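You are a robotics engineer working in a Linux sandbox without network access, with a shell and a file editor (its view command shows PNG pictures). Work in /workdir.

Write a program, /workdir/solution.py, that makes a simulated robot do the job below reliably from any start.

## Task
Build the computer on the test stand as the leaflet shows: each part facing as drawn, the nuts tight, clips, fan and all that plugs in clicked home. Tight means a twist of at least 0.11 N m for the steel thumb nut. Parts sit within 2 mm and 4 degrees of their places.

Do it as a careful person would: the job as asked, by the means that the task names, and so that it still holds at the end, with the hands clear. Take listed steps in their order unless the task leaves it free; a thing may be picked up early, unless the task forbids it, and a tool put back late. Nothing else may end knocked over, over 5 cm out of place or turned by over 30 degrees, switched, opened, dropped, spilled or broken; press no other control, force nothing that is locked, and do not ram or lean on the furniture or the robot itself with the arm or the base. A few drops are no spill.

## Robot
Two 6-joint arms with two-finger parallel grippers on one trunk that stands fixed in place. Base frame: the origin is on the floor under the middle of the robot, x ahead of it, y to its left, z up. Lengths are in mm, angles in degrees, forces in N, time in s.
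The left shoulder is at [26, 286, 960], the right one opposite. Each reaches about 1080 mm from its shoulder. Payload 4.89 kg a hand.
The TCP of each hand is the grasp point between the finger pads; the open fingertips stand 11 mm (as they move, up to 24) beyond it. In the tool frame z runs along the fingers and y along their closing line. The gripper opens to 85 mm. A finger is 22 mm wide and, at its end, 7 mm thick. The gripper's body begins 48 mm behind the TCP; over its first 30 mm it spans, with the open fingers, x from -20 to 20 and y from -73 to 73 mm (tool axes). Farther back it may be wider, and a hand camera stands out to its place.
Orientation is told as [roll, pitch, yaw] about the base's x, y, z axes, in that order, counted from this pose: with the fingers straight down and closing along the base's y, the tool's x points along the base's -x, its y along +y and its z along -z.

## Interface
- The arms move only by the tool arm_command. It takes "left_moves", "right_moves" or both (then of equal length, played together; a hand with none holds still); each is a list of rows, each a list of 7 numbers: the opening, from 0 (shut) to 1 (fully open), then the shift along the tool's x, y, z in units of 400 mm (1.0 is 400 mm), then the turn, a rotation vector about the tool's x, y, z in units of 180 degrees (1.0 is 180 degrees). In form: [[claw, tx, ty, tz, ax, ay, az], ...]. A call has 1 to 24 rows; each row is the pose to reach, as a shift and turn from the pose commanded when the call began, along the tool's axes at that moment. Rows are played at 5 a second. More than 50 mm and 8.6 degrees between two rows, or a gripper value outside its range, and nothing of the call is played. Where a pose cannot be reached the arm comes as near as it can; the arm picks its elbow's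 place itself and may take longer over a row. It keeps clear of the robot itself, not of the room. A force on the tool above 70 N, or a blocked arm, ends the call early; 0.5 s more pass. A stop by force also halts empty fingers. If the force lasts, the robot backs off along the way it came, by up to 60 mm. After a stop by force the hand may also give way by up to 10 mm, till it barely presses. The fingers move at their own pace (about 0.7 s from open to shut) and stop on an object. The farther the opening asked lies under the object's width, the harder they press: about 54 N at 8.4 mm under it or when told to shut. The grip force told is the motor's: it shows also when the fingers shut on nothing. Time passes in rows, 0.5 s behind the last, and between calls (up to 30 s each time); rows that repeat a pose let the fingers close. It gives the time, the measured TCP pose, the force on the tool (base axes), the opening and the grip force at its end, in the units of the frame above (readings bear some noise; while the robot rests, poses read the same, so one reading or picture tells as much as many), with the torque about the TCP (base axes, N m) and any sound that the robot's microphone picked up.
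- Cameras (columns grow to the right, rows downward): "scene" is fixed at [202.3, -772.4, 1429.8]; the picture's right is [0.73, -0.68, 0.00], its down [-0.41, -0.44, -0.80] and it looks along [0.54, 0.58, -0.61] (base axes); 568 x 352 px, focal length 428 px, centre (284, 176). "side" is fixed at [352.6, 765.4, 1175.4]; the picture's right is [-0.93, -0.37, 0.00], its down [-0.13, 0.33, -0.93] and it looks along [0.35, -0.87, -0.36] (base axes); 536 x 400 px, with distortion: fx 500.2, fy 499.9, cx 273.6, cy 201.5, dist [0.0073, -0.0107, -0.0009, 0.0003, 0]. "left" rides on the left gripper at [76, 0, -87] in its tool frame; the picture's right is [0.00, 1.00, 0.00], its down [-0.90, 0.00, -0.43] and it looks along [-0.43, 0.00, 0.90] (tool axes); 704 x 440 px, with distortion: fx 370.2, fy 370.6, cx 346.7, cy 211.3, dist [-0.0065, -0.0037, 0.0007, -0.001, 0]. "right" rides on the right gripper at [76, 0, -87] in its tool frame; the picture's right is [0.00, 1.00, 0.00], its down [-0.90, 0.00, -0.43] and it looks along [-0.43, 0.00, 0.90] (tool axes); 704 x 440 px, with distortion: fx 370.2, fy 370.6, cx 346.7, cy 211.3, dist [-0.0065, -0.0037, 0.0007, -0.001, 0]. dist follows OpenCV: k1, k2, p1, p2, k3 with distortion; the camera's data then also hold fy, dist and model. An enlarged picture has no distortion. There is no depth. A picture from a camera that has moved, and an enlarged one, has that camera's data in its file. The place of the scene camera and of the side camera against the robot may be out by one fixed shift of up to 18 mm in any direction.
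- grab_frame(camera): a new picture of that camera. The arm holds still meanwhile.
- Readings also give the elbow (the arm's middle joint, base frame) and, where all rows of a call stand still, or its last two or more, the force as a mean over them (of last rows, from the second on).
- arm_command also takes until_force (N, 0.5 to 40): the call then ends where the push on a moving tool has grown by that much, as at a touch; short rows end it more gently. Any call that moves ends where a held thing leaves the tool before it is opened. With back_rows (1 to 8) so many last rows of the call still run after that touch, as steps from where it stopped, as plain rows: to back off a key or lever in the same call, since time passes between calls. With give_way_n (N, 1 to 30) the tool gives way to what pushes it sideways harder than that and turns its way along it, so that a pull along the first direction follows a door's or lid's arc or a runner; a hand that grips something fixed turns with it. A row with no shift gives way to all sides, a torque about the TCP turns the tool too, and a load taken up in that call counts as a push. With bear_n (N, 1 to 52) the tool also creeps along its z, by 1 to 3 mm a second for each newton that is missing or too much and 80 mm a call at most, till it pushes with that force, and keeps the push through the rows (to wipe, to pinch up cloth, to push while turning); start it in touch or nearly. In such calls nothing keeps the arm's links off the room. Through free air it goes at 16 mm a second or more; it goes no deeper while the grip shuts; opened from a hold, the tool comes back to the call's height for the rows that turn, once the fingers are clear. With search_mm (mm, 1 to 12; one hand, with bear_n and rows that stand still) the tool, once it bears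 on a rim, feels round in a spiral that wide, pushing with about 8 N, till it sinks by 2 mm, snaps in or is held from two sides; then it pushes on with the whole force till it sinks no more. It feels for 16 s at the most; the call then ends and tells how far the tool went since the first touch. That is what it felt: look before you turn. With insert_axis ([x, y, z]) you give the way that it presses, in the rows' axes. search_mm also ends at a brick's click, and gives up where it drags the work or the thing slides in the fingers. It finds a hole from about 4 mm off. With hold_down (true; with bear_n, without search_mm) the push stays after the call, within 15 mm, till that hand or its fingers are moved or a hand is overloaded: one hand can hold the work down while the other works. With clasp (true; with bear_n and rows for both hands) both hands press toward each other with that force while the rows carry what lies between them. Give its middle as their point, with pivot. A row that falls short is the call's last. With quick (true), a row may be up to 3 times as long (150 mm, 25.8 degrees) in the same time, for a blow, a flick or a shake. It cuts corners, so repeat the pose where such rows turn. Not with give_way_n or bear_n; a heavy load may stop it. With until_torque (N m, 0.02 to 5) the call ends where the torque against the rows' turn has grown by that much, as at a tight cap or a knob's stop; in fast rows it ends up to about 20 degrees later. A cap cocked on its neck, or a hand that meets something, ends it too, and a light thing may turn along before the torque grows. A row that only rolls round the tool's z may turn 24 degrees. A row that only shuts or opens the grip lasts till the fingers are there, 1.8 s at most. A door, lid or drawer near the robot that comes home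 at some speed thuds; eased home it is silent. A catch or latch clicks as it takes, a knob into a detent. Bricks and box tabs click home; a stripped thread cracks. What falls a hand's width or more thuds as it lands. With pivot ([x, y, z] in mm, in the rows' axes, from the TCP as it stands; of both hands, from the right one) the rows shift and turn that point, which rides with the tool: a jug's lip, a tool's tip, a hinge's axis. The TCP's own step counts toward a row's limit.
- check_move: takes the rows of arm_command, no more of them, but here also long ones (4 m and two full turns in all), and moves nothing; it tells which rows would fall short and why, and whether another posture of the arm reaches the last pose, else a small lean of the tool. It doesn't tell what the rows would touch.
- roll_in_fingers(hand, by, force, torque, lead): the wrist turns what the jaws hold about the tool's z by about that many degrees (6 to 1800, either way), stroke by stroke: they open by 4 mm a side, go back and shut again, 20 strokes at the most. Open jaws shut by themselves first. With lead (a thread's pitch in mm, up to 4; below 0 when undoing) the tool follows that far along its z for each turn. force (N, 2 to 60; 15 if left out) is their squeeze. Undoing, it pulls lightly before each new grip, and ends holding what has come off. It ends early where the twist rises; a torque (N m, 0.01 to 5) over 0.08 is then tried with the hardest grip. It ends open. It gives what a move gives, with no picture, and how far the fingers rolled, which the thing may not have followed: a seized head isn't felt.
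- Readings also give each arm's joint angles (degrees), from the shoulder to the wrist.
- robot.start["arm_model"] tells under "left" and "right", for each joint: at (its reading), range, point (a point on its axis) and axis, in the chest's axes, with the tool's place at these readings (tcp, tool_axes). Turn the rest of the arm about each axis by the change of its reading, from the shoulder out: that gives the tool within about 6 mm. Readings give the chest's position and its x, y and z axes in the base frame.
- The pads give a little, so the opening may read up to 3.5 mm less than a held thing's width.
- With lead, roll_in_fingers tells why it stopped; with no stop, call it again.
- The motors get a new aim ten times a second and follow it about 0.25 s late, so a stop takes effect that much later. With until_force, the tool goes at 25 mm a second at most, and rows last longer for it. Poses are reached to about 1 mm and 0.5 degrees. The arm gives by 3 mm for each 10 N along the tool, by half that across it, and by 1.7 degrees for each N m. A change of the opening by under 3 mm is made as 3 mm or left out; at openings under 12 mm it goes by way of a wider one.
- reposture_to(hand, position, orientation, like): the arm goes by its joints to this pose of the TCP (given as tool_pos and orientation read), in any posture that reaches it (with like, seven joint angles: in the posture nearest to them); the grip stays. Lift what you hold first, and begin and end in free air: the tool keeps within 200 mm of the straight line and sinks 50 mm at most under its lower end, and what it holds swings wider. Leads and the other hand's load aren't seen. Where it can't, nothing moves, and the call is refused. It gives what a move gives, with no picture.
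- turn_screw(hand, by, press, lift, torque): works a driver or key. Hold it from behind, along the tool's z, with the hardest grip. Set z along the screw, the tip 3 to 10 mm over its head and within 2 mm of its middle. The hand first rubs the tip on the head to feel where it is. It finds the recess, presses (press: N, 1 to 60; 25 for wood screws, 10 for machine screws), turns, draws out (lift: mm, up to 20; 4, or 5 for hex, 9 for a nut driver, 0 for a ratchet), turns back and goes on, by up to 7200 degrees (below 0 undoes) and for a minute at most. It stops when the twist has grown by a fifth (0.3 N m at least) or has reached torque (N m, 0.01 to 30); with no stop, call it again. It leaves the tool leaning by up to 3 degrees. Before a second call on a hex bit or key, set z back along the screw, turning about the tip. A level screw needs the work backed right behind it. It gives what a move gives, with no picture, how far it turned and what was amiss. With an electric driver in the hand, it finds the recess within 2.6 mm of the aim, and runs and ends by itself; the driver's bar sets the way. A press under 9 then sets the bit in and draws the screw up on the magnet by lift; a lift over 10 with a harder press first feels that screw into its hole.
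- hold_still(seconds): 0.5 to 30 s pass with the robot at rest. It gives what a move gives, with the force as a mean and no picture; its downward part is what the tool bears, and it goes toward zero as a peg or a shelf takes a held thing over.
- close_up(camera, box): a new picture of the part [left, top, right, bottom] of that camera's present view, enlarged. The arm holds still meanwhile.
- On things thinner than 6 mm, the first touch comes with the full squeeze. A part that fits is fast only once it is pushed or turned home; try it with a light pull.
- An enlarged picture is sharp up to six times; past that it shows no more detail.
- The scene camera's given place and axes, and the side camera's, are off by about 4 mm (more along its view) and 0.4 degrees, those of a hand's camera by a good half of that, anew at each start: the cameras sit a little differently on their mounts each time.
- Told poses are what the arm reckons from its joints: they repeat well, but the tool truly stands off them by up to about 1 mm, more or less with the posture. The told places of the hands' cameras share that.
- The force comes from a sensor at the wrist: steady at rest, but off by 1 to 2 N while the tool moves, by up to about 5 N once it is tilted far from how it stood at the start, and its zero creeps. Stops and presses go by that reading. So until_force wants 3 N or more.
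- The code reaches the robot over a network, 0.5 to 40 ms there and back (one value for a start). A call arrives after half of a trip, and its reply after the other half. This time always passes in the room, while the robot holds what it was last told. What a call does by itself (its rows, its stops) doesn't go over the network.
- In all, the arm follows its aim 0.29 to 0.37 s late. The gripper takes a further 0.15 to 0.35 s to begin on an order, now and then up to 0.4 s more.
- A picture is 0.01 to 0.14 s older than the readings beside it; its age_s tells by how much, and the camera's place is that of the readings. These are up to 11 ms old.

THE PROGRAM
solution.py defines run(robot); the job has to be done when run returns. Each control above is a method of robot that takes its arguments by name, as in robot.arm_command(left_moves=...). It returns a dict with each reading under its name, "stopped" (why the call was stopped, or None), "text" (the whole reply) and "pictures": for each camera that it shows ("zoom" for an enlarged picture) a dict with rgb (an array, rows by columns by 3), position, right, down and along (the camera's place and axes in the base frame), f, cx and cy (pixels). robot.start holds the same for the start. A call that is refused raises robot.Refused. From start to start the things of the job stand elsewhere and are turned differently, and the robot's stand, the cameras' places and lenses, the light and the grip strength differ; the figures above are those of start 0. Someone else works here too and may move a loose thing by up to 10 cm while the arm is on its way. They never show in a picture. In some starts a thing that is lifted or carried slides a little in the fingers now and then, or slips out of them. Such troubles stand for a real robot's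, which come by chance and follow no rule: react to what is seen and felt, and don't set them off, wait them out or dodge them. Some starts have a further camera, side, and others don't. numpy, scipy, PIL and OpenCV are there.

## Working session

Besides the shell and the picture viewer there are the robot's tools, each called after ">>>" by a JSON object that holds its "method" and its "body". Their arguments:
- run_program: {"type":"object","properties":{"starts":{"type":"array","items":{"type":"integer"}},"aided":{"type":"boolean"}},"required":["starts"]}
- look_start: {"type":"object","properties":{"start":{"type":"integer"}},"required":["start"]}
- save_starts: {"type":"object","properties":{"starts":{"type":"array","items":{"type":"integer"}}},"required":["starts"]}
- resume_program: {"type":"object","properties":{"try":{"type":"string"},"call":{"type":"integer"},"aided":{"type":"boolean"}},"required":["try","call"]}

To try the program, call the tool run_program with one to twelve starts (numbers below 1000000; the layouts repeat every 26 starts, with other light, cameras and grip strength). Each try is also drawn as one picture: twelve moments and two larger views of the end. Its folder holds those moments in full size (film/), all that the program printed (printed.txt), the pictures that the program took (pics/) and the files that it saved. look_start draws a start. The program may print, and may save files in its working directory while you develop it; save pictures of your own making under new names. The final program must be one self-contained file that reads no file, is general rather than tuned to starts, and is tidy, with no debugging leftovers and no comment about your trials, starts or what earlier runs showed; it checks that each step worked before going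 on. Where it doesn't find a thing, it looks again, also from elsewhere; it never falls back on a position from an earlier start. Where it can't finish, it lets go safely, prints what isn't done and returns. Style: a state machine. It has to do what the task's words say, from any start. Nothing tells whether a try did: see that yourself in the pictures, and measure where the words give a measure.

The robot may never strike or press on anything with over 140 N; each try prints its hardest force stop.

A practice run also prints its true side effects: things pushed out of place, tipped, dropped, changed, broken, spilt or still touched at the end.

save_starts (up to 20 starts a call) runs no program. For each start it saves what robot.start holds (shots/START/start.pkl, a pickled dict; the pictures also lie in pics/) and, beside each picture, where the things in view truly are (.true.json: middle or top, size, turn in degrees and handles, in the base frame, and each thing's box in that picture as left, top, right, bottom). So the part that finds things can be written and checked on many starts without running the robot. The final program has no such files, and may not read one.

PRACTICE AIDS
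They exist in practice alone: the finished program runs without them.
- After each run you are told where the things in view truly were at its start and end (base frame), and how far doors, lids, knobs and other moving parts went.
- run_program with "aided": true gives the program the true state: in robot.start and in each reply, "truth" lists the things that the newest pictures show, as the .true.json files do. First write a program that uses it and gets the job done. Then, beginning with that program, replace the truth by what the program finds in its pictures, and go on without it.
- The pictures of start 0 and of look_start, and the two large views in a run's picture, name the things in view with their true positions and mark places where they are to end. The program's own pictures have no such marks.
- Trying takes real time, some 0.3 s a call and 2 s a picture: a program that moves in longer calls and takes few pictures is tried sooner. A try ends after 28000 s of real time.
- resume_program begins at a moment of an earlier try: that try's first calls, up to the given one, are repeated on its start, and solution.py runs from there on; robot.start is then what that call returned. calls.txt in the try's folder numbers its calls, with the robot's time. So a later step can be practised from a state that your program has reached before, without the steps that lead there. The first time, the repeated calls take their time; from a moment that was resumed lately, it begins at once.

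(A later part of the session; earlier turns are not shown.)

```bash
cd /workdir && cat src/m_plan.py
```

```text
# ----------------------------------------------------------------------------
# Planning: which hand takes a part, how, and by what way it comes to its seat.
# ----------------------------------------------------------------------------

MOST_TILT = 66.0
HOVER, LIFT = 5.0, 35.0
AWKWARD, DEAD_END = 26.0, 120.0
NUT_WIDTH, LEAST_HOLD = 16.0, 6.6
# What is up as a nut is turned over in stages: it is stood on its rim, and then let go leaning, so that it falls flat.
NUT_STAGES = [unit(vec(1, 0, -0.2)), unit(vec(1, 0, 1.3))]
TURNS = Rotation.random(900, random_state=1).as_matrix()


def fingertip_heights(tools, widths):
    """How high the lowest corner of the fingertips stands at each tool pose."""
    x, y, z, height = np.moveaxis(tools[..., 2, :], -1, 0)
    return height + z * fingertip_reach(widths) - 11 * np.abs(x) - (widths / 2 + 9) * np.abs(y)


class Site:
    """Poses at which one hand may take a part or let it go, with what each grasp costs at each of them.

    Reach is worked out for all grasps at once, room only for those that come into question.
    At a tight site the fingers may graze things, and the hand makes do with less room.
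    """

    def __init__(self, arm, grasps, poses, obstacles, floor, lift, retreat, tight=False):
        self.arm, self.grasps, self.obstacles, self.retreat = arm, grasps, obstacles, retreat
        self.finger_gap, self.body_gap, self.spread = (-0.4, 1.0, 7.0) if tight else (0.6, 4.0, 13.0)
        self.tools = poses @ grasps.tools[:, None]
        tilts = angle_between(self.tools[..., :3, 2], -EZ)
        usable = (tilts < MOST_TILT) & (fingertip_heights(self.tools, grasps.widths[:, None]) > floor + self.finger_gap)
        tools = self.tools[usable]
        ease = np.min([arm.kinematics.ease(t) for t in (tools, shifted(tools, EZ * lift), backed(tools, retreat))], 0)
        self.costs = np.full(tilts.shape, np.inf)
        self.costs[usable] = np.where(ease > JOINT_MARGIN, (tilts[usable] / 25) ** 2 + 12 / np.maximum(ease, 1), np.inf)
        self.checked = np.zeros(len(tilts), bool)

    def check(self, rows):
        """Add what lack of room costs these grasps."""
        rows = rows[~self.checked[rows]]
        self.checked[rows] = True
        for width in np.unique(self.grasps.widths[rows]):
            alike = rows[self.grasps.widths[rows] == width]
            row, column = np.nonzero(np.isfinite(self.costs[alike]))
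            if len(row):
                self.costs[alike[row], column] += self._room_costs(self.tools[alike[row], column], width)

    def _room_costs(self, tools, width):
        costs = np.full(len(tools), np.inf)
        narrow = Boxes.at(finger_spans(width + 4, width), tools).gaps(self.obstacles, 3)
        fits = narrow > self.finger_gap
        if fits.any():
            tools, narrow = tools[fits], narrow[fits]
            wide = Boxes.at(finger_spans(min(width + 13, FULL_OPENING)), tools).gaps(self.obstacles, 1)
            body = Boxes.joined([Boxes.at(body_spans(min(width + self.spread, FULL_OPENING)), tools)] + [
                link_boxes(self.arm.kinematics, self.arm.kinematics.solve(t)) for t in (tools, backed(tools, self.retreat))])
            body = body.gaps(self.obstacles, 12)
            cramped = 4 / np.maximum(narrow, 0.8) + 8 * np.maximum(0.8 - narrow, 0) + 1.5 * (wide < 0.5) + 3 * np.maximum(4 - body, 0)
            costs[fits] = np.where(body > self.body_gap, cramped + 12 / np.maximum(body, 1), np.inf)
        return costs

    def tool(self, row):
        return self.tools[row, self.costs[row].argmin()]


def cheapest_grasps(sites, count=1, limit=np.inf):
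    """The cheapest grasps that fit at all the sites, one of each group, as (cost, row)."""
    grasps, checked = sites[0].grasps, np.zeros(len(sites[0].checked), bool)
    chunk = max(24, 240 // max(site.costs.shape[1] for site in sites))
    while True:
        totals = grasps.costs + sum(site.costs.min(1) for site in sites)
        order = np.argsort(totals)[:np.sum(totals < limit)]
        sure = order[checked[order]]
        leaders = sure[np.sort(np.unique(grasps.groups[sure], return_index=True)[1])][:count]
        bound = totals[leaders[-1]] if len(leaders) == count else limit
        rows = order[~checked[order] & (totals[order] + 2.3 * len(sites) < bound)][:chunk]
        if not len(rows):
            return [(totals[row], row) for row in leaders]
        checked[rows] = True
        for site in sites:
            site.check(rows)
            rows = rows[np.isfinite(site.costs[rows].min(1))]


class Way:
    """A hand's way to a part or with it: the tool's pose at its end, the grasp, and what all that follows costs.

    seats tells that it ends in the part's seat; shift is by how much the fingertips then move the part, from behind or on_top.
    """

    def __init__(self, cost, arm, tool, grasp, seats=False, shift=None, on_top=False):
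        self.cost, self.arm, self.tool, self.grasp = cost, arm, tool, grasp
        self.seats, self.shift, self.on_top = seats, shift, on_top


def cheapest(ways):
    return min((way for way in ways if way), key=lambda way: way.cost, default=None)


class Planner:
    """Finds ways in a scene."""

    def __init__(self, scene, arms):
        self.scene, self.arms = scene, arms

    def other(self, arm):
        return self.arms[arm is self.arms[0]]

    def pick_site(self, arm, thing, placed=None, tight=False, rough=None):
        """Each grasp's cost at a thing where it lies, or at another place; what failed on it before costs more."""
        poses = thing.pose[None] if rough else thing.kind.equals(thing.pose if placed is None else placed)
        site = Site(arm, rough or thing.kind.grasps, poses, self.scene.obstacles([thing]), self.scene.level,
                    LIFT / 2 if tight else LIFT, APPROACH, tight)
        site.costs += self._failures(site, thing)
        return site

    @staticmethod
    def _failures(site, thing):
        """What likeness to the grasps that have failed on a thing costs at a site."""
        misses = [distance(site.tools, tool) for tool in thing.failed_grasps]
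        return sum(5 * np.exp(-(shift / 8) ** 2 - (turn / 25) ** 2) for shift, turn in misses)

    def seat_site(self, arm, thing, seat, grasps, tight=False):
        kind, rise = thing.kind, thing.kind.entry + HOVER + 8
        turns = pose(rotation=yaws(48)) if kind is NUT else kind.symmetries
        return Site(arm, grasps, shifted(seat, kind.drop * EZ) @ turns, self.scene.obstacles([thing]),
                    seat[2, 3] - 45, rise - kind.drop, rise, tight)

    @staticmethod
    def _way(cost, site, row, thing):
        grasps = site.grasps
        return Way(cost, site.arm, site.tool(row), Grasp(thing, inverse(grasps.tools[row]), grasps.widths[row], grasps.exact))

    def _direct(self, picks, seats, thing):
        best = None
        for pick in sorted(picks, key=lambda site: site.costs.min()):
            for cost, row in cheapest_grasps([pick, seats[pick.arm]], limit=best.cost if best else np.inf):
                best = self._way(cost, pick, row, thing)
        return best

    def _free_spots(self, thing, up):
        return self.scene.free_spots(thing, up, [arm.kinematics.base for arm in self.arms])

    def _way_aside(self, thing, tight=False, rough=None):
        picks = [self.pick_site(arm, thing, None, tight, rough) for arm in self.arms]
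        ways = [self._way(cost, site, row, thing) for site in picks for cost, row in cheapest_grasps([site], 10)]
        return next((way for way in sorted(ways, key=lambda way: way.cost) if self.way_down(way.arm, way.grasp, way.tool @ way.grasp.hold)), None)

    def way_aside(self, thing):
        """The best way to take a thing up in order to lay it on a free spot; if need be a tight or rough grasp, or a nudge."""
        way = self._way_aside(thing)
        if not (way and way.cost < AWKWARD):
            way = cheapest([way, self._way_aside(thing, True)])
        if thing.kind is BOARD or (way and way.cost < AWKWARD):
            return way
        rough = rough_grasps(thing.kind.shape, thing.pose)
        return cheapest([way, rough and self._way_aside(thing, True, rough), self.way_to_nudge(thing)])

    @staticmethod
    def _next_stage(thing, lain):
        """For a nut that is not upright, what is to be up when it is let go next, in a list."""
        return [up for up in NUT_STAGES if thing.kind is NUT and up[2] > lain[2, 2] + 0.45][:1]

    def way_to_turn(self, thing):
        """The best way to take up a nut that is not upright, so that it can be turned by a stage."""
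        ways = []
        for up, arm in itertools.product(self._next_stage(thing, thing.pose), self.arms):
            pick = self.pick_site(arm, thing)
            spots = shifted(self._free_spots(thing, up)[0].reshape(-1, SPOT_YAWS, 4, 4)[::9].reshape(-1, 4, 4), 3.5 * EZ)
            down = Site(arm, NUT.grasps, spots, self.scene.obstacles([thing]), self.scene.level, 20, 20)
            ways += [self._way(cost, pick, row, thing) for cost, row in cheapest_grasps([pick, down])]
        return cheapest(ways)

    def _free_shifts(self, thing):
        """The shifts over the bench in which a thing meets nothing, as (what they and the pick after them cost, shift)."""
        obstacles = self.scene.obstacles([thing])

        def room(shift):
            path = shifted(thing.pose, np.linspace(0, 1, 16)[:, None] * shift + 2 * EZ)
            return Boxes.at(thing.kind.shape.hull, path, 0).gaps(obstacles, 2)[0]

        ways = direction(heading(self.scene.stand.pose[:3, 0]) + np.arange(0, 360, 22.5))
        for shift in np.concatenate([12 * ways, 25 * ways, 50 * ways, 85 * ways]):
            place = self.scene.local(thing.centre + shift)
            if room(shift) > room(0 * shift) - 1 and all(low < x < high for x, (low, high) in zip(place, FREE_BENCH[:2])):
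                picks = [self.pick_site(arm, thing, shifted(thing.pose, shift)) for arm in self.arms]
                yield min([cost for site in picks for cost, _ in cheapest_grasps([site])] + [60]) + length(shift) / 20, shift

    def way_to_nudge(self, thing):
        """The best way to push or drag a thing, with shut fingertips, to where a hand gets at it more easily."""
        foot = thing.centre * (1, 1, 0) + apply(thing.pose, thing.kind.shape.vertices)[:, 2].min() * EZ
        obstacles, ways = self.scene.obstacles([thing]), []
        shifts = sorted(self._free_shifts(thing), key=lambda choice: choice[0])
        for (onward, shift), on_top in itertools.product(shifts, (False, True)):
            if ways and onward / 2 + 10 + 2 * on_top > cheapest(ways).cost:
                continue
            frame = pose(foot, rot(EZ, heading(shift)))
            tips, stroke = nudges(thing.kind.shape, inverse(frame) @ thing.pose, on_top), shift + 4 * unit(shift)
            for arm in self.arms:
                sites = [Site(arm, tips, shifted(frame, share * stroke)[None], obstacles, foot[2], 0, 25, True) for share in (0, 0.33, 0.67, 1)]
                sites[0].costs += 6 * self._failures(sites[0], thing)
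                ways += [Way(6 + onward / 2 + cost / 4, arm, sites[0].tool(row), None, shift=stroke, on_top=on_top)
                         for cost, row in cheapest_grasps(sites)]
        return cheapest(ways)

    def way_to_seat(self, thing, seat):
        """The best way to take a thing up so that it reaches its seat, directly or by way of the other hand."""
        picks = [self.pick_site(arm, thing) for arm in self.arms]
        seats = {arm: self.seat_site(arm, thing, seat, thing.kind.grasps) for arm in self.arms}
        best = self._direct(picks, seats, thing)
        if thing.kind in (BOARD, NUT) or (best and best.cost < AWKWARD):
            return best
        for pick in picks:
            givers = cheapest_grasps([pick], 70)
            takers = self._takers(seats[self.other(pick.arm)], thing) if givers else []
            for cost, row in givers:
                if not takers or (best and cost + takers[0][0] + 4 > best.cost):
                    break
                way = self._way(cost, pick, row, thing)
                meeting = self._handover(pick.arm, way.grasp, takers, best.cost - cost if best else np.inf)
                if meeting:
                    way.cost += meeting.cost
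                    best = cheapest([best, way])
        return best

    def way_on(self, arm, seat):
        """Where a held thing goes next on its way to a seat: into it, to the other hand, or down for a better grasp."""
        grasp = arm.grasp
        passable = grasp.exact and grasp.thing.kind not in (BOARD, NUT)
        way = self.way_in(arm, grasp, seat) if grasp.exact else None
        if passable and not (way and way.cost < AWKWARD):
            way = cheapest([way, self.way_over(arm, seat)])
        way = way or self.way_down(arm, grasp, grasp.thing.pose, seat)
        if passable and not (way and way.cost < DEAD_END):
            return self.way_over(arm, seat, and_back=True) or way
        return way

    def way_in(self, arm, grasp, seat):
        """The tool's pose at the seat for a grasp that is had already."""
        site = self.seat_site(arm, grasp.thing, seat, Grasps.single(inverse(grasp.hold), grasp.width), True)
        return cheapest(Way(cost, arm, shifted(site.tool(0), -grasp.thing.kind.drop * EZ), grasp, True) for cost, _ in cheapest_grasps([site]))

    def _ways_down(self, arm, grasp, up):
        """For each yaw the best way to a free spot, as (way, the thing's pose there); fingers that stand out let it fall a little."""
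        thing = grasp.thing
        spots, costs = self._free_spots(thing, up)
        if not len(spots):
            return []
        grounds = np.min(spots[:, 2, :3] @ thing.kind.shape.vertices.T, axis=1) + spots[:, 2, 3]
        falls = np.maximum(grounds + 0.3 - fingertip_heights(spots @ inverse(grasp.hold), grasp.width), 0)
        site = Site(arm, Grasps.single(inverse(grasp.hold), grasp.width), shifted(spots, falls[:, None] * EZ),
                    self.scene.obstacles([thing]), self.scene.level, 20, 20, True)
        site.check(np.arange(1))
        costs = np.where(falls < 15, site.costs[0] + costs + falls, np.inf)
        best = costs.reshape(-1, SPOT_YAWS).argmin(0) * SPOT_YAWS + np.arange(SPOT_YAWS)
        return [(Way(costs[k], arm, site.tools[0, k], grasp), spots[k]) for k in best if np.isfinite(costs[k])]

    def way_down(self, arm, grasp, lain, seat=None):
        """The way to a free spot where a held thing will lie as it has lain, and from which it best gets to a seat.

        A nut that is not upright is turned by a stage, if its grasp allows that.
        """
        thing, up = grasp.thing, grasp.thing.kind.side_up(lain)
        ups = [up, lain[2, :3]] if grasp.exact and angle_between(up, lain[2, :3]) > 8 else [lain[2, :3], up]
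        stage = self._next_stage(thing, lain)
        ways = next(filter(None, (self._ways_down(arm, grasp, side) for side in stage + ups)), [])
        if seat is not None and not stage:
            seats = {user: self.seat_site(user, thing, seat, thing.kind.grasps) for user in self.arms}
            for way, spot in ways:
                picks = [self.pick_site(user, thing, spot) for user in self.arms]
                onward = self._direct(picks, seats, thing)
                way.cost += min(onward.cost, 60) if onward else DEAD_END + self._unhandiness(picks, spot, seat, thing)
        return cheapest(way for way, _ in ways)

    @staticmethod
    def _unhandiness(picks, placed, seat, thing):
        """For a thing with no direct way to its seat: how hard it is to take up, or for the board, how far it has yet to turn."""
        if thing.kind is BOARD:
            return distance(placed, seat)[1] / 4
        return min([cost for site in picks for cost, _ in cheapest_grasps([site])] + [DEAD_END])

    def way_over(self, giver, seat, and_back=False):
        """The other hand's way to take over what the giver holds, to fit it or to give it back in a better grasp.

        The way's tool pose fixes where the two hands meet.
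        """
        thing = giver.grasp.thing
        takers = self._takers(self.seat_site(giver if and_back else self.other(giver), thing, seat, thing.kind.grasps), thing)
        return self._handover(giver, giver.grasp, self._go_betweens(takers, thing) if and_back and takers else takers)

    def _go_betweens(self, takers, thing):
        """Grasps from which one of the takers can take over, in the takers' form."""
        grasps = thing.kind.grasps
        order = np.argsort(grasps.costs)
        rows = order[np.unique(grasps.groups[order], return_index=True)[1]]
        tools, widths = grasps.tools[rows], grasps.widths[rows]
        onward = [cost + self._crowding(Grasp(thing, inverse(tool), width), tools, widths) for cost, tool, width in takers[:24:3]]
        return list(zip(grasps.costs[rows] + np.min(onward, 0), tools, widths))

    @staticmethod
    def _crowding(grasp, tools, widths):
        """What nearness to a hand in a grasp costs a second hand at tool poses in the thing's frame."""
        opened, costs = min(grasp.width + 14, FULL_OPENING), np.zeros(len(tools))
        first = Boxes.at(finger_spans(opened, grasp.width) + body_spans(opened), inverse(grasp.hold))
        for width in np.unique(widths):
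            alike = widths == width
            gaps = Boxes.at(finger_spans(width + 14, width) + body_spans(width + 14), tools[alike]).gaps(first, 12)
            costs[alike] = np.where(gaps > 2.2, 16 / np.maximum(gaps, 1), np.inf)
        return costs

    @staticmethod
    def _takers(site, thing):
        """Grasps that fit at a seat, as (cost, tool in the thing's frame, width), the cheapest first."""
        return [(cost, like @ site.grasps.tools[row], site.grasps.widths[row])
                for cost, row in cheapest_grasps([site], 240 // len(thing.kind.symmetries)) for like in thing.kind.symmetries]

    def _handover(self, giver, grasp, takers, limit=np.inf):
        if not takers:
            return None
        costs, tools, widths = map(np.array, zip(*takers))
        costs += self._crowding(grasp, tools, widths)
        for k in np.argsort(costs)[:4]:
            if costs[k] + 3 < limit:
                taking = Grasp(grasp.thing, inverse(tools[k]), widths[k])
                for cost, meeting in self._meeting(giver, grasp, taking):
                    return Way(costs[k] + cost, self.other(giver), meeting @ tools[k], taking)
        return None

    def _meeting(self, giver, giving, taking):
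        """Yields (cost, pose of the thing) for places over the bench at which both hands can hold it."""
        taker, shape = self.other(giver), giving.thing.kind.shape
        hands = ((giver, inverse(giving.hold)), (taker, inverse(taking.hold)))
        tilts = np.array([angle_between(TURNS @ tool[:3, 2], -EZ) for _, tool in hands])
        turns = np.argsort(tilts.max(0))[:160]
        places, place_costs = self.scene.meeting_places()
        poses = pose(places[:, None] - TURNS[turns] @ shape.centre, TURNS[turns]).reshape(-1, 4, 4)
        ease = np.min([arm.kinematics.ease(backed(poses @ tool, way)) for arm, tool in hands for way in (0, APPROACH + 10)], 0)
        costs = (place_costs[:, None] + (tilts.max(0)[turns] / 50) ** 2).ravel() + 25 / np.maximum(ease, 1)
        usable = np.flatnonzero(ease > 8)
        usable = usable[np.argsort(costs[usable])][:60]
        if not len(usable):
            return
        obstacles = self.scene.obstacles([giving.thing])
        postures = [arm.kinematics.solve(poses[usable] @ tool) for arm, tool in hands]
        apart = [arm.kinematics.solve(backed(poses[usable] @ tool, APPROACH + 10)) for arm, tool in hands]
        bodies = [giver.boxes(postures[0], giving.width + 14, giving), giver.boxes(apart[0], giving.width + 14),
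                  taker.boxes(postures[1], taking.width + 14), taker.boxes(apart[1], taking.width + 14)]
        gaps = np.min([body.gaps(obstacles, 25) for body in bodies], 0)
        for k in np.flatnonzero(gaps > 20):
            links = [link_boxes(arm.kinematics, q[k:k + 1]) for (arm, _), q in zip(hands, postures)]
            if min(links[0].gaps(taker.boxes(postures[1][k], 40), 25)[0], links[1].gaps(giver.boxes(postures[0][k], 40), 25)[0]) > 20:
                yield costs[usable[k]], poses[usable[k]]

    def _leaning_site(self, arm, thing, point, width, leans, sides, heights, count):
        """A site for fingertips over a point of a thing, leaning and shifted along their width, at many yaws.

        The pads always reach down to LEAST_HOLD over the point.
        """
        tools, costs = [], []
        for lean, side, height in itertools.product(leans, sides, heights):
            turn = rot(EY, lean) @ FINGERS_DOWN
            tips = vec(side + 5 * turn[0, 2], 0, height + 11 * abs(turn[2, 0]))
            across, _, beyond = (LEAST_HOLD * EZ - tips) @ turn
            if abs(across) < 11 and beyond < 0:
                tools.append(pose(tips - turn[:, 2] * fingertip_reach(width), turn))
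                costs.append((side / 4) ** 2 + height / 2 + (lean / 20) ** 2)
        rows = np.arange(len(tools))
        grasps = Grasps(np.array(tools), np.full(len(rows), width), np.array(costs), rows)
        site = Site(arm, grasps, pose(point, yaws(count)), self.scene.obstacles([thing]), point[2] - 1, 14, 14, True)
        for chunk in np.array_split(rows, math.ceil(len(rows) / 5)):
            site.check(chunk)
        return site

    def way_to_press(self, thing):
        """The best pose of shut fingers on the top of a thing that sits in its seat."""
        top = apply(thing.pose, EZ * thing.kind.shape.high[2])
        sites = [self._leaning_site(arm, thing, top, 0.0, range(-30, 31, 5), [0], [0], 24) for arm in self.arms]
        return cheapest(Way(cost, site.arm, site.tool(row), None) for site in sites for cost, row in cheapest_grasps([site]))

    def strokes(self, arm, nut):
        """The best arc over which a hand can turn a nut on its stud: (cost, tool at the arc's start, degrees)."""
        arcs = []
        for choices in (([0], [0], [2]), (range(-33, 34, 2), range(-9, 10, 3), (2, 3, 4))):
            site = self._leaning_site(arm, nut, nut.pose[:3, 3], NUT_WIDTH, *choices, 72)
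            for stroke in (10, 15, 20, 30, 40, 60, 90, 135, 180, 270):
                worst = np.max([np.roll(site.costs, k, 1) for k in range(stroke // 5 + 1)], 0) + site.grasps.costs[:, None]
                arcs.append((worst.min() + 300 / stroke, site.tools.reshape(-1, 4, 4)[worst.argmin()], stroke))
            if min(arc[0] for arc in arcs) < 12:
                break
        return min(arcs, key=lambda arc: arc[0])
```

```bash
cd /workdir && cat src/j_arm.py; cat tools/ck.py; cat exp/wrap.py; ls runs | tail -25
```

```text
# ----------------------------------------------------------------------------
# One arm with its hand and camera.
# ----------------------------------------------------------------------------

FULL_OPENING = 85.0
JOINT_MARGIN = 3.0
ROWS_A_CALL = 24
APPROACH = 40.0


class Trouble(Exception):
    """A step did not work; the state machine looks again and tries anew."""


def camera_pose(picture):
    axes = np.column_stack([picture["right"], picture["down"], picture["along"]])
    return pose(picture["position"], Rotation.from_matrix(axes).as_matrix())


class Grasp:
    """How a hand holds a thing: the thing's pose in the tool's frame, and the width between the pads."""

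    def __init__(self, thing, hold, width, exact=True):
        self.thing, self.hold, self.width, self.exact = thing, hold, width, exact


class Arm:
    """Keeps the commanded pose (aim), the last readings, the camera's calibration and the hand's grasp."""

    def __init__(self, robot, name):
        start = robot.start
        self.robot, self.name = robot, name
        self.kinematics = Kinematics(start["arm_model"][name], pose(start["chest position"], np.array(start["chest axes"]).T))
        self._read(start)
        self.aim, self.asked = self.pose, min(self.opening, FULL_OPENING)
        picture = start["pictures"][name]
        self.told_mount = self.mount = inverse(self.pose) @ camera_pose(picture)
        self.focal, self.centre = picture["f"], vec(picture["cx"], picture["cy"])
        self.size = vec(*picture["rgb"].shape[1::-1])
        self.gain = np.ones(3, np.float32)
        self.grasp = None
        self.snaps = 0

    def _read(self, reply):
        angles = Rotation.from_euler("xyz", reply[self.name + "_orientation"], degrees=True)
        self.pose = pose(reply[self.name + "_tool_pos"], angles.as_matrix() @ FINGERS_DOWN)
        self.force = vec(*reply[self.name + "_ft_force"])
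        self.opening = reply[self.name + "_opening"]

    @property
    def posture(self):
        return self.kinematics.solve(self.aim)

    @property
    def held_pose(self):
        return self.pose @ self.grasp.hold

    def reaches(self, tools):
        return self.kinematics.ease(tools) >= JOINT_MARGIN

    def boxes(self, postures, opening, grasp=None):
        """Boxes round arm, hand and what a grasp holds, tagged by posture."""
        postures = np.reshape(postures, (-1, 6))
        tools = self.kinematics.forward(postures)
        groups = [link_boxes(self.kinematics, postures), Boxes.at(finger_spans(opening) + body_spans(opening), tools)]
        return Boxes.joined(groups + ([Boxes.at(grasp.thing.kind.shape.hull, tools @ grasp.hold)] if grasp else []))

    def fingers(self):
        """The fingers as they stand, as bodies that may hide things."""
        return [(pad_shape(self.opening), self.pose), (finger_shape(self.opening), self.pose)]

    def hand(self):
        """The same with knuckles and palm, as the other camera sees them."""
        return self.fingers() + [(Shape([box(*spans, FINGER_GREY) for spans in body_spans(self.opening)[:3]]), self.pose)]

    def play(self, poses, openings=None, **options):
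        """Go through poses, one a row, with one opening for all or one for each.  Gives the reason of a stop."""
        openings = np.clip(np.broadcast_to(self.asked if openings is None else openings, len(poses)), 0, FULL_OPENING)
        for first in range(0, len(poses), ROWS_A_CALL):
            piece = slice(first, first + ROWS_A_CALL)
            steps = inverse(self.aim) @ np.array(poses[piece])
            turns = Rotation.from_matrix(steps[:, :3, :3]).as_rotvec(degrees=True)
            rows = np.column_stack([openings[piece] / FULL_OPENING, steps[:, :3, 3] / 400, turns / 180])
            reply = self.robot.arm_command(**{self.name + "_moves": rows.tolist()}, **options)
            self._read(reply)
            self.asked = float(openings[piece][-1])
            self.snaps += "snap" in reply["text"] or "click" in reply["text"]
            if reply["stopped"]:
                self.aim = self._aim_at_stop(reply["stopped"], [self.aim, *poses[piece]])
                return reply["stopped"]
            last = poses[piece][-1]
            self.aim = pose(last[:3, 3], rot_from_vector(rot_vector(last)))
        return None

    def _aim_at_stop(self, reason, poses):
        """The commanded pose after a stop: the measured one, or as far along the row's line as the tool got."""
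        row = re.search(r"row (\d+).*row's line", reason)
        for end in range(int(row[1]) if row else 0, 0, -1):
            way = poses[end][:3, 3] - poses[end - 1][:3, 3]
            if length(way) > 0.1:
                aim = shifted(poses[end], unit(way) * ((self.pose[:3, 3] - poses[end][:3, 3]) @ unit(way)))
                return aim if max(distance(aim, self.pose)) < 1 else self.pose
        return self.pose

    def follow(self, poses, openings=None):
        """Go through poses where nothing should stop the arm."""
        stop = self.play(poses, openings)
        if stop:
            raise Trouble(f"the {self.name} arm was stopped: {stop}")

    def arrive(self, poses, openings=None):
        """Go through poses in free air and come to rest at the last."""
        openings = np.broadcast_to(self.asked if openings is None else openings, len(poses))
        self.follow(list(poses) + [poses[-1]] * 2, np.r_[openings, openings[-1], openings[-1]])
        shift, turn = distance(self.pose, self.aim)
        if shift > 0.75 or turn > 0.45:
            self.aim = self.pose
        if shift > 16 or turn > 6:
            raise Trouble(f"the {self.name} arm fell short")

    def go(self, goal, step=15.0, opening=None):
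        """Go straight to a pose."""
        self.arrive(line_of_poses(self.aim, goal, step, 6), opening)

    def settle(self, goal):
        """Go straight to a pose, as exactly as the arm's steps allow."""
        for _ in range(3):
            self.go(goal, 10)
            if self.aim is not self.pose:
                return
        if max(distance(self.pose, goal)) > 4:
            raise Trouble(f"the {self.name} arm does not settle")

    def feel(self, goal, force, step=4.0):
        """Go straight toward a pose until the push has grown by a force.  Tells whether it touched."""
        return self.play(line_of_poses(self.aim, goal, step, 2) + [goal], until_force=force) is not None

    def set_opening(self, opening):
        self.follow([self.aim] * 4, opening)

    def grips(self, width, exact=True):
        """Whether the fingers stand as they would on a thing of that width; one that lay askew may have turned."""
        return (width if exact else 0.7 * width) - 5 < self.opening < width + 2.5

    def let_go(self, opening):
        """Open the fingers and draw them back."""
        if self.grasp:
            thing = self.grasp.thing
            thing.pose, thing.held, thing.exact, self.grasp = self.held_pose, False, False, None
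        self.set_opening(opening)
        self.draw_back(-self.aim[:3, 2], APPROACH)

    def draw_back(self, way, most):
        """Go along a direction by up to so many mm, as far as the arm reaches."""
        steps = shifted(self.aim, way * np.arange(1.0, most + 1)[:, None])
        reached = np.logical_and.accumulate(self.kinematics.ease(steps) > 1)
        if reached.any():
            goal = steps[reached][-1]
            first = blend(self.aim, goal, 0.1)
            self.follow([first] + line_of_poses(first, goal, 8, 6) + [goal] * 2)

    def bearing(self, tool, point, force):
        """The aim with which the arm, giving at wrist and shoulder, stays at a pose while it bears on a point with a force."""
        along, shoulder = tool[:3, 2], self.kinematics.base
        at_wrist, at_shoulder = (np.cross(point - pivot, force) / 1000 for pivot in (tool[:3, 3], shoulder))
        aim = pose(tool[:3, 3] + 0.145 * (force + along * (force @ along)), rot_from_vector(1.7 * at_wrist) @ tool[:3, :3])
        return turned(aim, unit(at_shoulder), 0.023 * length(at_shoulder), shoulder)

    def look(self, point=None, half=None):
        """An undistorted picture: the whole view, or enlarged to about half (mm) above and below a point."""
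        low, extent = vec(0, 0), self.size
        if half is not None:
            local = apply(inverse(self.pose @ self.mount), point)
            depth = max(local[2], 30.0)
            extent = self.size * float(np.clip(2 * self.focal * half / depth / self.size[1], 1 / 6, 1))
            low = np.clip(self.centre + self.focal * local[:2] / depth - extent / 2, 0, self.size - extent)
        corners = [int(round(v)) for v in (*low, *(low + extent))]
        picture = self.robot.close_up(camera=self.name, box=corners)["pictures"]["zoom"]
        self.pose = camera_pose(picture) @ inverse(self.told_mount)
        view = View(picture["rgb"], picture["f"], (picture["cx"], picture["cy"]), self.pose @ self.mount, self.gain)
        view.tool, view.blockers = self.pose, self.fingers()
        return view
"""loads the current sources + wrap; ck(run,call) gives the job at the last checkpoint <= call with a replaying robot"""
import glob,re,sys,os,pickle
W='/workdir/'
for f in sorted(glob.glob(W+'src/*.py'))+[W+'exp/wrap.py']: exec(compile(open(f).read(),f,'exec'))
sys.path.insert(0,W+'tools')
from mont import mont
print=builtins.print
def rundir(run): return W+'runs/'+run if '_' in str(run) else sorted(glob.glob(W+f'runs/*_start{run}'))[-1]
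class Replay:
    class Refused(Exception): pass
    def __init__(s,d,n):
        s.R=[]
        for name in sorted(glob.glob(d+'/replies*.pkl')):
            f=open(name,'rb')
            try:
                while 1:
                    r=pickle.load(f)
                    if r[0]>n or (r[0]<0 and s.R): s.R.append(r)
            except (EOFError,pickle.UnpicklingError): pass
        if os.path.exists(d+'/start.pkl'): s.start=pickle.load(open(d+'/start.pkl','rb'))
    def __getattr__(s,name):
        def call(**k):
            if not s.R or s.R[0][1]!=name: L('replay ends at',name); raise Halt()
            n,_,r=s.R.pop(0)
            if n<0: raise s.Refused(r)
            D.n=n; D.truth=r.get('truth',D.truth); D.t=r.get('t',D.t)
            return dict(r,pictures={c:dict(p,rgb=cv2.imdecode(p['rgb'],1)) for c,p in r['pictures'].items()})
        return call
def ck(run,call=10**6,name=''):
    d=rundir(run); D.out='/tmp'; F=[f for f in sorted(glob.glob(d+f'/ck/*{name}.pkl')) if int(os.path.basename(f)[:4])<=call]
    if not F:
        D.job=Job(Replay(d,0)); D.n=0; return D.job,State.CALIBRATE
    F=sorted(F,key=os.path.getmtime); n=int(os.path.basename(F[-1])[:4]); job,name,D.n=loader(F[-1],Replay(d,n)); D.job=job
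    return job,State[name.upper()]
def replay(run,call,until,name=''):
    job,st=ck(run,call,name); D.stop_call=until
    try: job.run(st)
    except Halt: pass
    return job
if sys.argv[0].endswith('ck.py'): replay(sys.argv[1],int(sys.argv[2]),int(sys.argv[3]))
import pickle,time,re,sys,os,traceback,io,resource,builtins
import warnings; warnings.simplefilter('ignore')
np.set_printoptions(suppress=True,linewidth=200,precision=1)
class D: log=None; n=0; t=0; shots=0; job=None; truth=[]; out='.'; stop_step=99; stop_call=10**9; draw=True
KINDS={k.name:k for k in PARTS+FIXTURES+[STAND,PEDESTAL,LEAFLET]}
def L(*a): builtins.print(f'[{D.n}]',*a,file=D.log or sys.stdout,flush=True)
def print(*a): L('>>',*a)
def eul(T): return np.round(Rotation.from_matrix(T[:3,:3]).as_euler('xyz',degrees=True),1)
def show(T): return f'{np.round(T[:3,3],1)}{eul(T)}'
def loc(T): return show(inverse(D.job.scene.stand.pose)@T)
class Halt(BaseException): pass
class Rec:
    def __init__(s,robot): s.r=robot; s.start=robot.start; s.Refused=robot.Refused; s.f=open('replies.pkl','wb'); s.k=0
    def __getattr__(s,name):
        f=getattr(s.r,name)
        def call(**k):
            try: rep=f(**k)
            except s.Refused as e: L('REFUSED',name,e); pickle.dump((-1,name,str(e)),s.f); raise
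            D.n+=1; D.t=rep.get('t',D.t); D.truth=rep.get('truth',D.truth)
            r=dict(rep,pictures={c:dict(p,rgb=cv2.imencode('.png',p['rgb'],[16,1])[1]) for c,p in rep['pictures'].items()} if name=='close_up' else {})
            pickle.dump((D.n,name,r),s.f); s.f.flush()
            if s.f.tell()>3e7: s.k+=1; s.f.close(); s.f=open(f'replies_{s.k:03d}.pkl','wb')
            if rep.get('stopped') and not ('until_force' in k or 'until_torque' in k) or rep.get('stopped') and 'asked' not in rep['stopped']: L('STOP',rep['stopped'][:200])
            for l in rep['text'].splitlines():
                if not re.match(r't:|left_|right_|chest|stopped|truth|picture|zoom|(left|right) joints|[\d.]+ times',l): L('TXT',l[:160])
            if 'pictures' in rep and name!='close_up' and rep['pictures']: L('extra pictures',list(rep['pictures']))
            return rep
        return call
def overlay(view,bodies,gamma=0.75):
    im=(255*np.clip((view.rgb*view.gain)[:,:,::-1]/255.,0,1)**gamma).astype(np.uint8)
    for k,(sh,T) in enumerate(bodies):
        s=EdgeSamples(sh,T,view,0.3,[b for j,b in enumerate(bodies) if j!=k],budget=1000)
        if not s.count: continue
        for p,g in zip(s.pixels,s.agreement(1.5)):
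            x,y=int(round(p[0])),int(round(p[1]))
            if 0<=y<im.shape[0] and 0<=x<im.shape[1]: im[y,x]=(0,255,0) if g>0.25 else (0,0,255)
    return im
def shot(tag,views,bodies=()):
    if not D.draw: return
    os.makedirs(D.out+'/o',exist_ok=True); D.shots+=1
    cv2.imwrite(f'{D.out}/o/{D.n:04d}_{D.shots%100:02d}_{tag.replace(" ","_")}.jpg',np.hstack([cv2.resize(overlay(v,list(bodies)),(704,440)) for v in views]),[1,88])
def hook(cls,name,after=None,before=None):
    raw=cls.__dict__[name] if isinstance(cls,type) else cls[name]; static=isinstance(raw,staticmethod); f=raw.__func__ if static else raw
    def g(*a,**k):
        x=before(*a,**k) if before else None
        r=f(*a,**k)
        if after: after(r,x,*a,**k)
        return r
    if isinstance(cls,type): setattr(cls,name,staticmethod(g) if static else g)
    else: cls[name]=g
def wtxt(w): return 'NONE' if w is None else f"{w.arm.name[0]}{w.cost:.0f}/t{angle_between(w.tool[:3,2],-EZ):.0f}"+(f"/w{w.grasp.width:.0f}{'R'*(not w.grasp.exact)} in part {show(inverse(w.grasp.hold))}" if w.grasp else f' shift {w.shift}')
def true_err(thing):
    c=[t for t in D.truth if thing.kind.name.split()[-1] in t['name'] and 'centre' in t]
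    t=min(c,key=lambda t:length(thing.centre-t['centre']),default=None)
    return f"{np.round(thing.centre-t['centre'],1)} tilt {t.get('tilt')}" if c else ''
def a_reloc(r,x,sc,thing,views,*a):
    L('  relocate',thing.kind.name,r,f'{thing.score:.2f}',loc(thing.pose),'moved',np.round(thing.centre-x,1),'err',true_err(thing)); shot('loc_'+thing.kind.name,views,[thing.body])
hook(Scene,"relocate",a_reloc,lambda sc,t,v,*a:t.centre)
def a_disc(r,x,sc,sights,kinds,*a):
    L('  discovered',[(t.kind.name,round(float(t.score),2),np.round(sc.local(t.centre)).astype(int).tolist()) for t in sc.things if t not in x],'missing',[k.name for k in PARTS if sc.missing(k)])
    if len(sights)<4 and sights: shot('search',[s[0] for s in sights],[t.body for t in sc.things if t not in x])
hook(Scene,'discover',a_disc,lambda sc,*a:list(sc.things))
hook(Scene,'fit_leaflet',lambda r,x,sc,v:L('  stand',show(sc.stand.pose),'leaflet',loc(sc.leaflet.pose)))
hook(globals(),'calibrate',lambda r,x,arm,p,s,*a:L('  calib',arm.name,len(s),show(inverse(arm.told_mount)@arm.mount),'stand',show(r),'gain',np.round(arm.gain*100)))
def a_held(r,x,tool,grasp,views,others):
    L('  held',len(views),f'{r[0]:.2f}','change in tool',np.r_[(inverse(tool)@r[1])[:3,3]-grasp.hold[:3,3]],rot_vector(inverse(tool)@r[1]@inverse(grasp.hold))); shot('held_'+grasp.thing.kind.name,views,[(grasp.thing.kind.shape,r[1])]+list(others))
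hook(Crew,'_fit_held',a_held)
hook(Lookout,'register',lambda r,x,c,view,base,point,held=():L('  register',np.round(apply(r,point)-point,1),rot_vector(r)))
hook(Lookout,'observe',lambda r,x,c,arm,*a,**k:r or L('  NO VIEW',arm.name))
def b_bear(p,*a): D.bear=p.goal
def a_bear(r,x,p,*a): D.bear=None; r is None or L('  seek',r)
hook(Push,'bear',a_bear,b_bear); hook(Push,'seek',a_bear,b_bear); D.bear=None
def a_play(r,x,arm,poses,openings=None,**k):
    if D.bear is not None:
        if len(poses)>2: L('    ','seek' if k else 'at',arm.pose[:3,3]-D.bear[:3,3],rot_vector(arm.pose@inverse(D.bear)),'F',arm.force,'STOPPED'*bool(r))
    elif 'until_force' in k: L('  feel',k,bool(r),arm.pose[:3,3]-poses[-1][:3,3],'F',arm.force)
    if 'until_torque' in k: D.strokes=getattr(D,'strokes',0)+1
    if 'until_torque' in k and (r or k['until_torque']>.2): L('  stroke',D.strokes,k,bool(r),'short',round(float(distance(arm.pose,poses[-1])[1])),'op',arm.opening); D.strokes=0
hook(Arm,'play',a_play)
hook(Arm,'grips',lambda r,x,arm,w,*a:r and w==15 or L('  grips',r,arm.opening,round(w,1)))
hook(Arm,'settle',lambda r,x,arm,g:L('  settle',arm.pose[:3,3]-g[:3,3],rot_vector(arm.pose@inverse(g))))
hook(Arm,'look',lambda r,x,arm,*a:setattr(D,'view',r))
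def a_seat(r,x,c,thing,base,arm=None): L('  seat error',np.round(r,1)); shot('seat_'+thing.kind.name,[D.view],[thing.body,base.body])
hook(Crew,'seat_error',a_seat)
def b_close(c,arm,tool,*a):
    w=D.job.way; L('  pregrasp',np.round(tool[:3,3]-w.tool[:3,3],1),'open',round(arm.asked,1)); shot('pre_'+w.grasp.thing.kind.name,[D.view],[(w.grasp.thing.kind.shape,tool@w.grasp.hold)])
hook(Crew,'_close_in',None,b_close)
for _n in('way_to_seat','way_aside','way_to_nudge','way_to_turn','way_over','way_to_press'): hook(Planner,_n,lambda r,x,*a,_n=_n,**k:(r or _n!='way_to_turn') and L('  '+_n,wtxt(r),f'{time.process_time()-x:.1f}s'),lambda *a,**k:time.process_time())
hook(Planner,'strokes',lambda r,x,p,arm,nut:L('  strokes',arm.name,round(r[0],1),r[2],'tilt',round(float(angle_between(r[1][:3,2],-EZ)))))
class Pk(pickle.Pickler):
    def persistent_id(s,o):
        if isinstance(o,Kind): return 'K'+o.name
        if o is D.job.robot: return 'R'
        if isinstance(o,type) and o.__module__==Job.__module__: return 'C'+o.__name__
    def reducer_override(s,o):
        if type(o).__module__==Job.__module__ and not isinstance(o,type) and hasattr(o,'__dict__') and type(o).__name__!='function': return object.__new__,(type(o),),o.__dict__
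        return NotImplemented
def loader(f,robot):
    class U(pickle.Unpickler):
        def persistent_load(s,p): return robot if p=='R' else KINDS[p[1:]] if p[0]=='K' else globals()[p[1:]]
    return U(open(f,'rb')).load()
def b_state(name):
    def b(job):
        D.job=job; L(name.upper(),job.thing.kind.name if job.thing else '',f'step {job.step} t={D.t:.0f} cpu={time.process_time():.0f}',wtxt(job.way) if name in('insert','put_down') else '')
        if name in('choose','carry','tighten','locate') and D.out=='.':
            os.makedirs('ck',exist_ok=True); Pk(open(f'ck/{D.n:04d}_{name}.pkl','wb')).dump((job,name,D.n))
        if job.step>=D.stop_step or D.n>=D.stop_call: raise Halt()
    return b
for _s in State:
    if _s is not State.DONE: hook(Job,_s.name.lower(),None,b_state(_s.name.lower()))
def run(robot):
    D.log=open('log.txt','w'); t0=time.time(); cfg={}
    if os.path.exists('/workdir/cfg.py'): exec(open('/workdir/cfg.py').read(),cfg)
    D.stop_step=cfg.get('stop_step',99); robot=Rec(robot)
    if cfg.get('steps'):
        sig=lambda st:np.r_[st['left_tool_pos'],st['pictures']['scene']['position']]
        lay=cfg.get('layout') if robot.start['t']>0 else min(cfg['steps'],key=lambda k:np.abs(sig(pickle.load(open(f'/workdir/shots/{k}/start.pkl','rb')))-sig(robot.start)).sum())
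        if cfg['steps'][lay]: STEPS[:]=[STEPS[k] for k in cfg['steps'][lay]]
        L('layout',lay,[k.name for k,_ in STEPS]); D.lay=lay
    if cfg.get('pre'): exec(open('/workdir/exp/'+cfg['pre']).read(),globals())
    try:
        if cfg.get('resume') and robot.start['t']>0:
            job,name,D.n=loader('/workdir/runs/'+cfg['resume'],robot); D.job=job
            if cfg.get('exp'): exec(open('/workdir/exp/'+cfg['exp']).read(),globals())
            job.run(State[name.upper()])
        else:
            pickle.dump(robot.start,open('start.pkl','wb')); D.job=Job(robot); D.job.run()
    except Halt: pass
    except Exception: L(traceback.format_exc()); builtins.print(traceback.format_exc()[-500:])
    builtins.print(f'step {D.job.step} calls {D.n} t {D.t:.0f} real {time.time()-t0:.0f} cpu {time.process_time():.0f} mem {resource.getrusage(0).ru_maxrss//1024}')
040_start41
040_start43
040_start44
040_start45
040_start46
041_start42
041_start47
041_start48
041_start49
041_start50
041_start51
041_start52
041_start53
041_start55
041_start57
042_start1
042_start12
042_start16
042_start19
042_start24
042_start3
042_start5
042_start6
042_start7
042_start9
```

```bash
cd /workdir && cp -r src old/src_ctx16a && diff old/src_ctx15a/g_kinds.py src/g_kinds.py; diff old/src_ctx15a/m_plan.py src/m_plan.py; diff old/src_ctx15a/o_hands.py src/o_hands.py; cat tools/ed.py; cat tools/lg; cat exp/drops.py
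```

```text
61,62c61,62
< def nudges(shape, placed):
<     """Shut fingertips behind a thing that lies over the origin, ready to push it along x."""
---
> def nudges(shape, placed, on_top):
>     """Shut fingertips ready to move a thing that lies over the origin along x: behind it to push, or on its top to drag."""
64a65
>     farthest = points[length(points[:, :2]).argmax()] * (1, 1, 0)
68a70
>         lowest_edge, raised = 6 * np.clip(3 * x_up, -1, 1), 11 * abs(x_up) + 9 * abs(y_up)
70,73c72,79
<         tips = vec(rear - 2.5 - 11 * abs(x_ahead) - 12 * abs(y_ahead) - overhang, 6 * x_aside * np.clip(3 * x_up, -1, 1),
<                    0.5 + 11 * abs(x_up) + 9 * abs(y_up))
<         if tilt or not azimuth:
<             cost = 8 * (1 - abs(y_ahead)) + 12 * abs(x_up) + overhang / 2
---
>         if on_top:
>             corner = lowest_edge * axes[:, 0] + 6 * np.clip(3 * y_up, -1, 1) * axes[:, 1]
>             choices = [((corner + share * farthest) * (1, 1, 0) + (height - 1 + raised) * EZ, 8 + tilt / 4 + 20 * abs(share))
>                        for share in (0, 0.35, -0.35)]
>         else:
>             choices = [(vec(rear - 2.5 - 11 * abs(x_ahead) - 12 * abs(y_ahead) - overhang, lowest_edge * x_aside, 0.5 + raised),
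>                         8 * (1 - abs(y_ahead)) + 12 * abs(x_up) + overhang / 2)]
>         for tips, cost in choices * bool(tilt or not azimuth):
152c158,159
<         return max(self.ups + self.other_ups + (-EZ,) * (self.turns == ROUND), key=lambda side: placed[2, :3] @ side)
---
>         sides = [like @ side for like in yaws(self.turns) for side in self.ups + self.other_ups + (-EZ,) * (self.turns == ROUND)]
>         return max(sides, key=lambda side: placed[2, :3] @ side)
159a167,172
>     def offset(self, placed, seat):
>         """How a pose stands off a seat: (sideways, height, turn)."""
>         shift = placed[:3, 3] - seat[:3, 3]
>         turns = angle_between(placed[:3, 2], seat[:3, 2]) if self.turns == ROUND else distance(placed @ self.symmetries, seat)[1]
>         return length(shift[:2]), shift[2], np.min(turns)
> 
211,213c224,227
< CELL = Kind("coin cell", cell_shape(), [Grip("y", square(16), square(4.4), (11, 29)),
<                                         Grip("x", square(20.8), square(4), (16, 23.4), 2)],
<             other_ups=(EY, -EY), cell=1, faint=1.2)
---
> CELL = Kind("coin cell", cell_shape(), [Grip("y", square(14), square(4.4), about(19.7, 14)),
>                                         Grip("x", square(14.1), square(6.1), (5.7, 10.3)),
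>                                         Grip("x", square(20.8), square(4), about(19.7, 2.5))],
>             turns=2, other_ups=(EY, unit(vec(1, 0, 0.25))), cell=1, faint=1.2)
91c91
<     seats tells that it ends in the part's seat; shift is by how much the fingertips then push the part.
---
>     seats tells that it ends in the part's seat; shift is by how much the fingertips then move the part, from behind or on_top.
94,95c94,96
<     def __init__(self, cost, arm, tool, grasp, seats=False, shift=None):
<         self.cost, self.arm, self.tool, self.grasp, self.seats, self.shift = cost, arm, tool, grasp, seats, shift
---
>     def __init__(self, cost, arm, tool, grasp, seats=False, shift=None, on_top=False):
>         self.cost, self.arm, self.tool, self.grasp = cost, arm, tool, grasp
>         self.seats, self.shift, self.on_top = seats, shift, on_top
185c186
<         for shift in np.concatenate([25 * ways, 50 * ways, 85 * ways]):
---
>         for shift in np.concatenate([12 * ways, 25 * ways, 50 * ways, 85 * ways]):
192c193
<         """The best way to push a thing, with shut fingertips, to where a hand gets at it more easily."""
---
>         """The best way to push or drag a thing, with shut fingertips, to where a hand gets at it more easily."""
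195,197c196,199
<         for onward, shift in sorted(self._free_shifts(thing), key=lambda choice: choice[0]):
<             if ways and onward / 2 + 10 > cheapest(ways).cost:
<                 break
---
>         shifts = sorted(self._free_shifts(thing), key=lambda choice: choice[0])
>         for (onward, shift), on_top in itertools.product(shifts, (False, True)):
>             if ways and onward / 2 + 10 + 2 * on_top > cheapest(ways).cost:
>                 continue
199c201
<             pushers, stroke = nudges(thing.kind.shape, inverse(frame) @ thing.pose), shift + 4 * unit(shift)
---
>             tips, stroke = nudges(thing.kind.shape, inverse(frame) @ thing.pose, on_top), shift + 4 * unit(shift)
201c203
<                 sites = [Site(arm, pushers, shifted(frame, share * stroke)[None], obstacles, foot[2], 0, 25, True) for share in (0, 0.33, 0.67, 1)]
---
>                 sites = [Site(arm, tips, shifted(frame, share * stroke)[None], obstacles, foot[2], 0, 25, True) for share in (0, 0.33, 0.67, 1)]
203c205,206
<                 ways += [Way(6 + onward / 2 + cost / 4, arm, sites[0].tool(row), None, shift=stroke) for cost, row in cheapest_grasps(sites)]
---
>                 ways += [Way(6 + onward / 2 + cost / 4, arm, sites[0].tool(row), None, shift=stroke, on_top=on_top)
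>                          for cost, row in cheapest_grasps(sites)]
7c7
< TOUCH, WIGGLE = 4.0, 1.3
---
> TOUCH, DRAG, WIGGLE = 4.0, 7.0, 1.3
115,116c115,116
<     def _close_in(self, arm, tool, grasp):
<         """Feel the way from before a thing to its grasp and shut the fingers; they draw back again if that fails."""
---
>     def _close_in(self, arm, tool, grasp, deeper=0.0):
>         """Feel the way from before a thing to its grasp, or a little deeper, and shut the fingers; they draw back if that fails."""
120c120
<         if arm.feel(tool, 6):
---
>         if arm.feel(shifted(tool, -deeper * EZ), 6):
133c133
<         trust = 0.7 ** len(thing.failed_grasps)
---
>         trust, deeper = 0.7 ** len(thing.failed_grasps), min(1.3 * len(thing.failed_grasps), 2.6)
140c140
<         self._close_in(arm, fit.pose @ inverse(grasp.hold), grasp)
---
>         self._close_in(arm, fit.pose @ inverse(grasp.hold), grasp, deeper)
148,149c148,149
<         """Set shut fingertips down behind a thing and push it over the bench."""
<         arm = way.arm
---
>         """Set shut fingertips down behind a thing or on it, and move it over what it lies on."""
>         arm, ahead = way.arm, unit(way.shift)
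153,159c153,159
<         if arm.feel(backed(way.tool, -0.5), TOUCH, 3):
<             arm.follow([shifted(arm.pose, EZ)] * 2)
<         start = arm.aim
<         arm.feel(shifted(start, way.shift), 12)
<         way_gone = (arm.pose[:3, 3] - start[:3, 3]) @ unit(way.shift)
<         thing.pose, thing.exact = shifted(thing.pose, max(way_gone - 4, 0) * unit(way.shift)), False
<         arm.draw_back(-unit(way.shift), 4)
---
>         if arm.feel(backed(way.tool, -6 if way.on_top else -0.5), TOUCH, 3):
>             tips = apply(arm.pose, fingertip_reach(0) * EZ)
>             arm.follow([arm.bearing(arm.pose, tips, -DRAG * EZ) if way.on_top else shifted(arm.pose, EZ)] * 2)
>         start = arm.pose[:3, 3]
>         arm.feel(shifted(arm.aim, way.shift), 12 + DRAG * way.on_top)
>         thing.pose, thing.exact = shifted(thing.pose, max((arm.pose[:3, 3] - start) @ ahead - 4, 0) * ahead), False
>         arm.draw_back(EZ if way.on_top else -ahead, 4)
291,294c291
<         if judge(kind, placed, views, others) < 0.3:
<             return np.inf, np.inf, np.inf
<         shift = placed[:3, 3] - seat[:3, 3]
<         return length(shift[:2]), shift[2], angle_between(placed[:3, 2], seat[:3, 2]) if kind.turns == ROUND else distance(placed, seat)[1]
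---
>         return kind.offset(placed, seat) if judge(kind, placed, views, others) >= 0.3 else (np.inf, np.inf, np.inf)
def sub(f,a,b,n=1):
    f='/workdir/src/'+f; s=open(f).read(); assert a in s,(f,a); assert n==0 or s.count(a)==n,(f,a,s.count(a)); open(f,'w').write(s.replace(a,b))
def between(f,a,b,new):
    f='/workdir/src/'+f; s=open(f).read(); i=s.index(a); j=len(s) if b is None else s.index(b,i+1); open(f,'w').write(s[:i]+new+s[j:])
#!/bin/bash
awk -v a=$2 -v b=$3 '{n=substr($1,2)+0; if(n>=a&&n<=b)print}' /workdir/runs/$1/log.txt | grep -v "RECOVER\|CARRY\|  settle\|stops so far" | cut -c1-${4:-150}
import random
rnd=random.Random(int(abs(robot_seed)*10) if 'robot_seed' in globals() else os.getcwd())
D.plan=None; D.left={}; D.step0=0; D.cur=-1; D.stop_call=1850
def _times(kind):
    if len(STEPS)<=9: return {BOARD:rnd.random()<.5,NUT:1,PROCESSOR:2,STICK:1,COOLER:1,CLIP:1+(rnd.random()<.5),FAN:1}[kind]
    return {BOARD:0,NUT:0,COOLER:0,BEEPER:2,CELL:2}.get(kind,1)
def _after_pick(r,x,c,way): pass
def _before_pick(c,way):
    job=D.job; D.plan=None
    if job.aside: return
    D.left.setdefault(job.step,int(_times(job.kind)))
    if D.left[job.step]>0: D.plan=('lift',rnd.uniform(.4,.9)) if rnd.random()<.15 else ('travel',min(rnd.uniform(0,1.15),.97))
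hook(Crew,'pick',None,_before_pick)
_follow=Arm.follow
def _dropping(arm,poses,openings=None):
    caller=sys._getframe(1).f_code.co_name
    if arm.grasp and D.plan and caller==('draw_back' if D.plan[0]=='lift' else 'arrive') and len(poses)>4:
        k=max(1,int(D.plan[1]*len(poses))-1); rows=list(poses[:k+3]); rows+=[rows[-1]]*(k+6-len(rows)); D.plan=None; D.left[D.job.step]-=1
        arm.play(rows,[0]*k+[min(85,arm.grasp.width+22)]*6); L('FORCED DROP',arm.grasp.thing.kind.name,'row',k,'of',len(poses),'at',loc(arm.held_pose))
        arm.play([arm.aim]*4,0); raise Trouble('forced drop')
    return _follow(arm,poses,openings)
Arm.follow=_dropping
_finish=Job.finish
def _skip(job):
    if 0<job.step<len(STEPS):
        L('STEP FAILED',job.step,job.kind.name); builtins.print('FAILED',job.step,job.kind.name,D.n)
        D.cur=-1
        try:
            if job.crew.holder: job.crew.lay_off(job.crew.holder)
        except Trouble: pass
        job.step+=1; job.thing=job.hint=None; job.setbacks=job.searches=job.presses=0
        return State.CHOOSE
    return _finish(job)
Job.finish=_skip
_choose=Job.choose
def _budget(job):
    if D.cur!=job.step: D.cur,D.step0=job.step,D.n
    if D.n-D.step0>400 and job.step: L('BUDGET'); return State.FINISH
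    return _choose(job)
Job.choose=_budget
```

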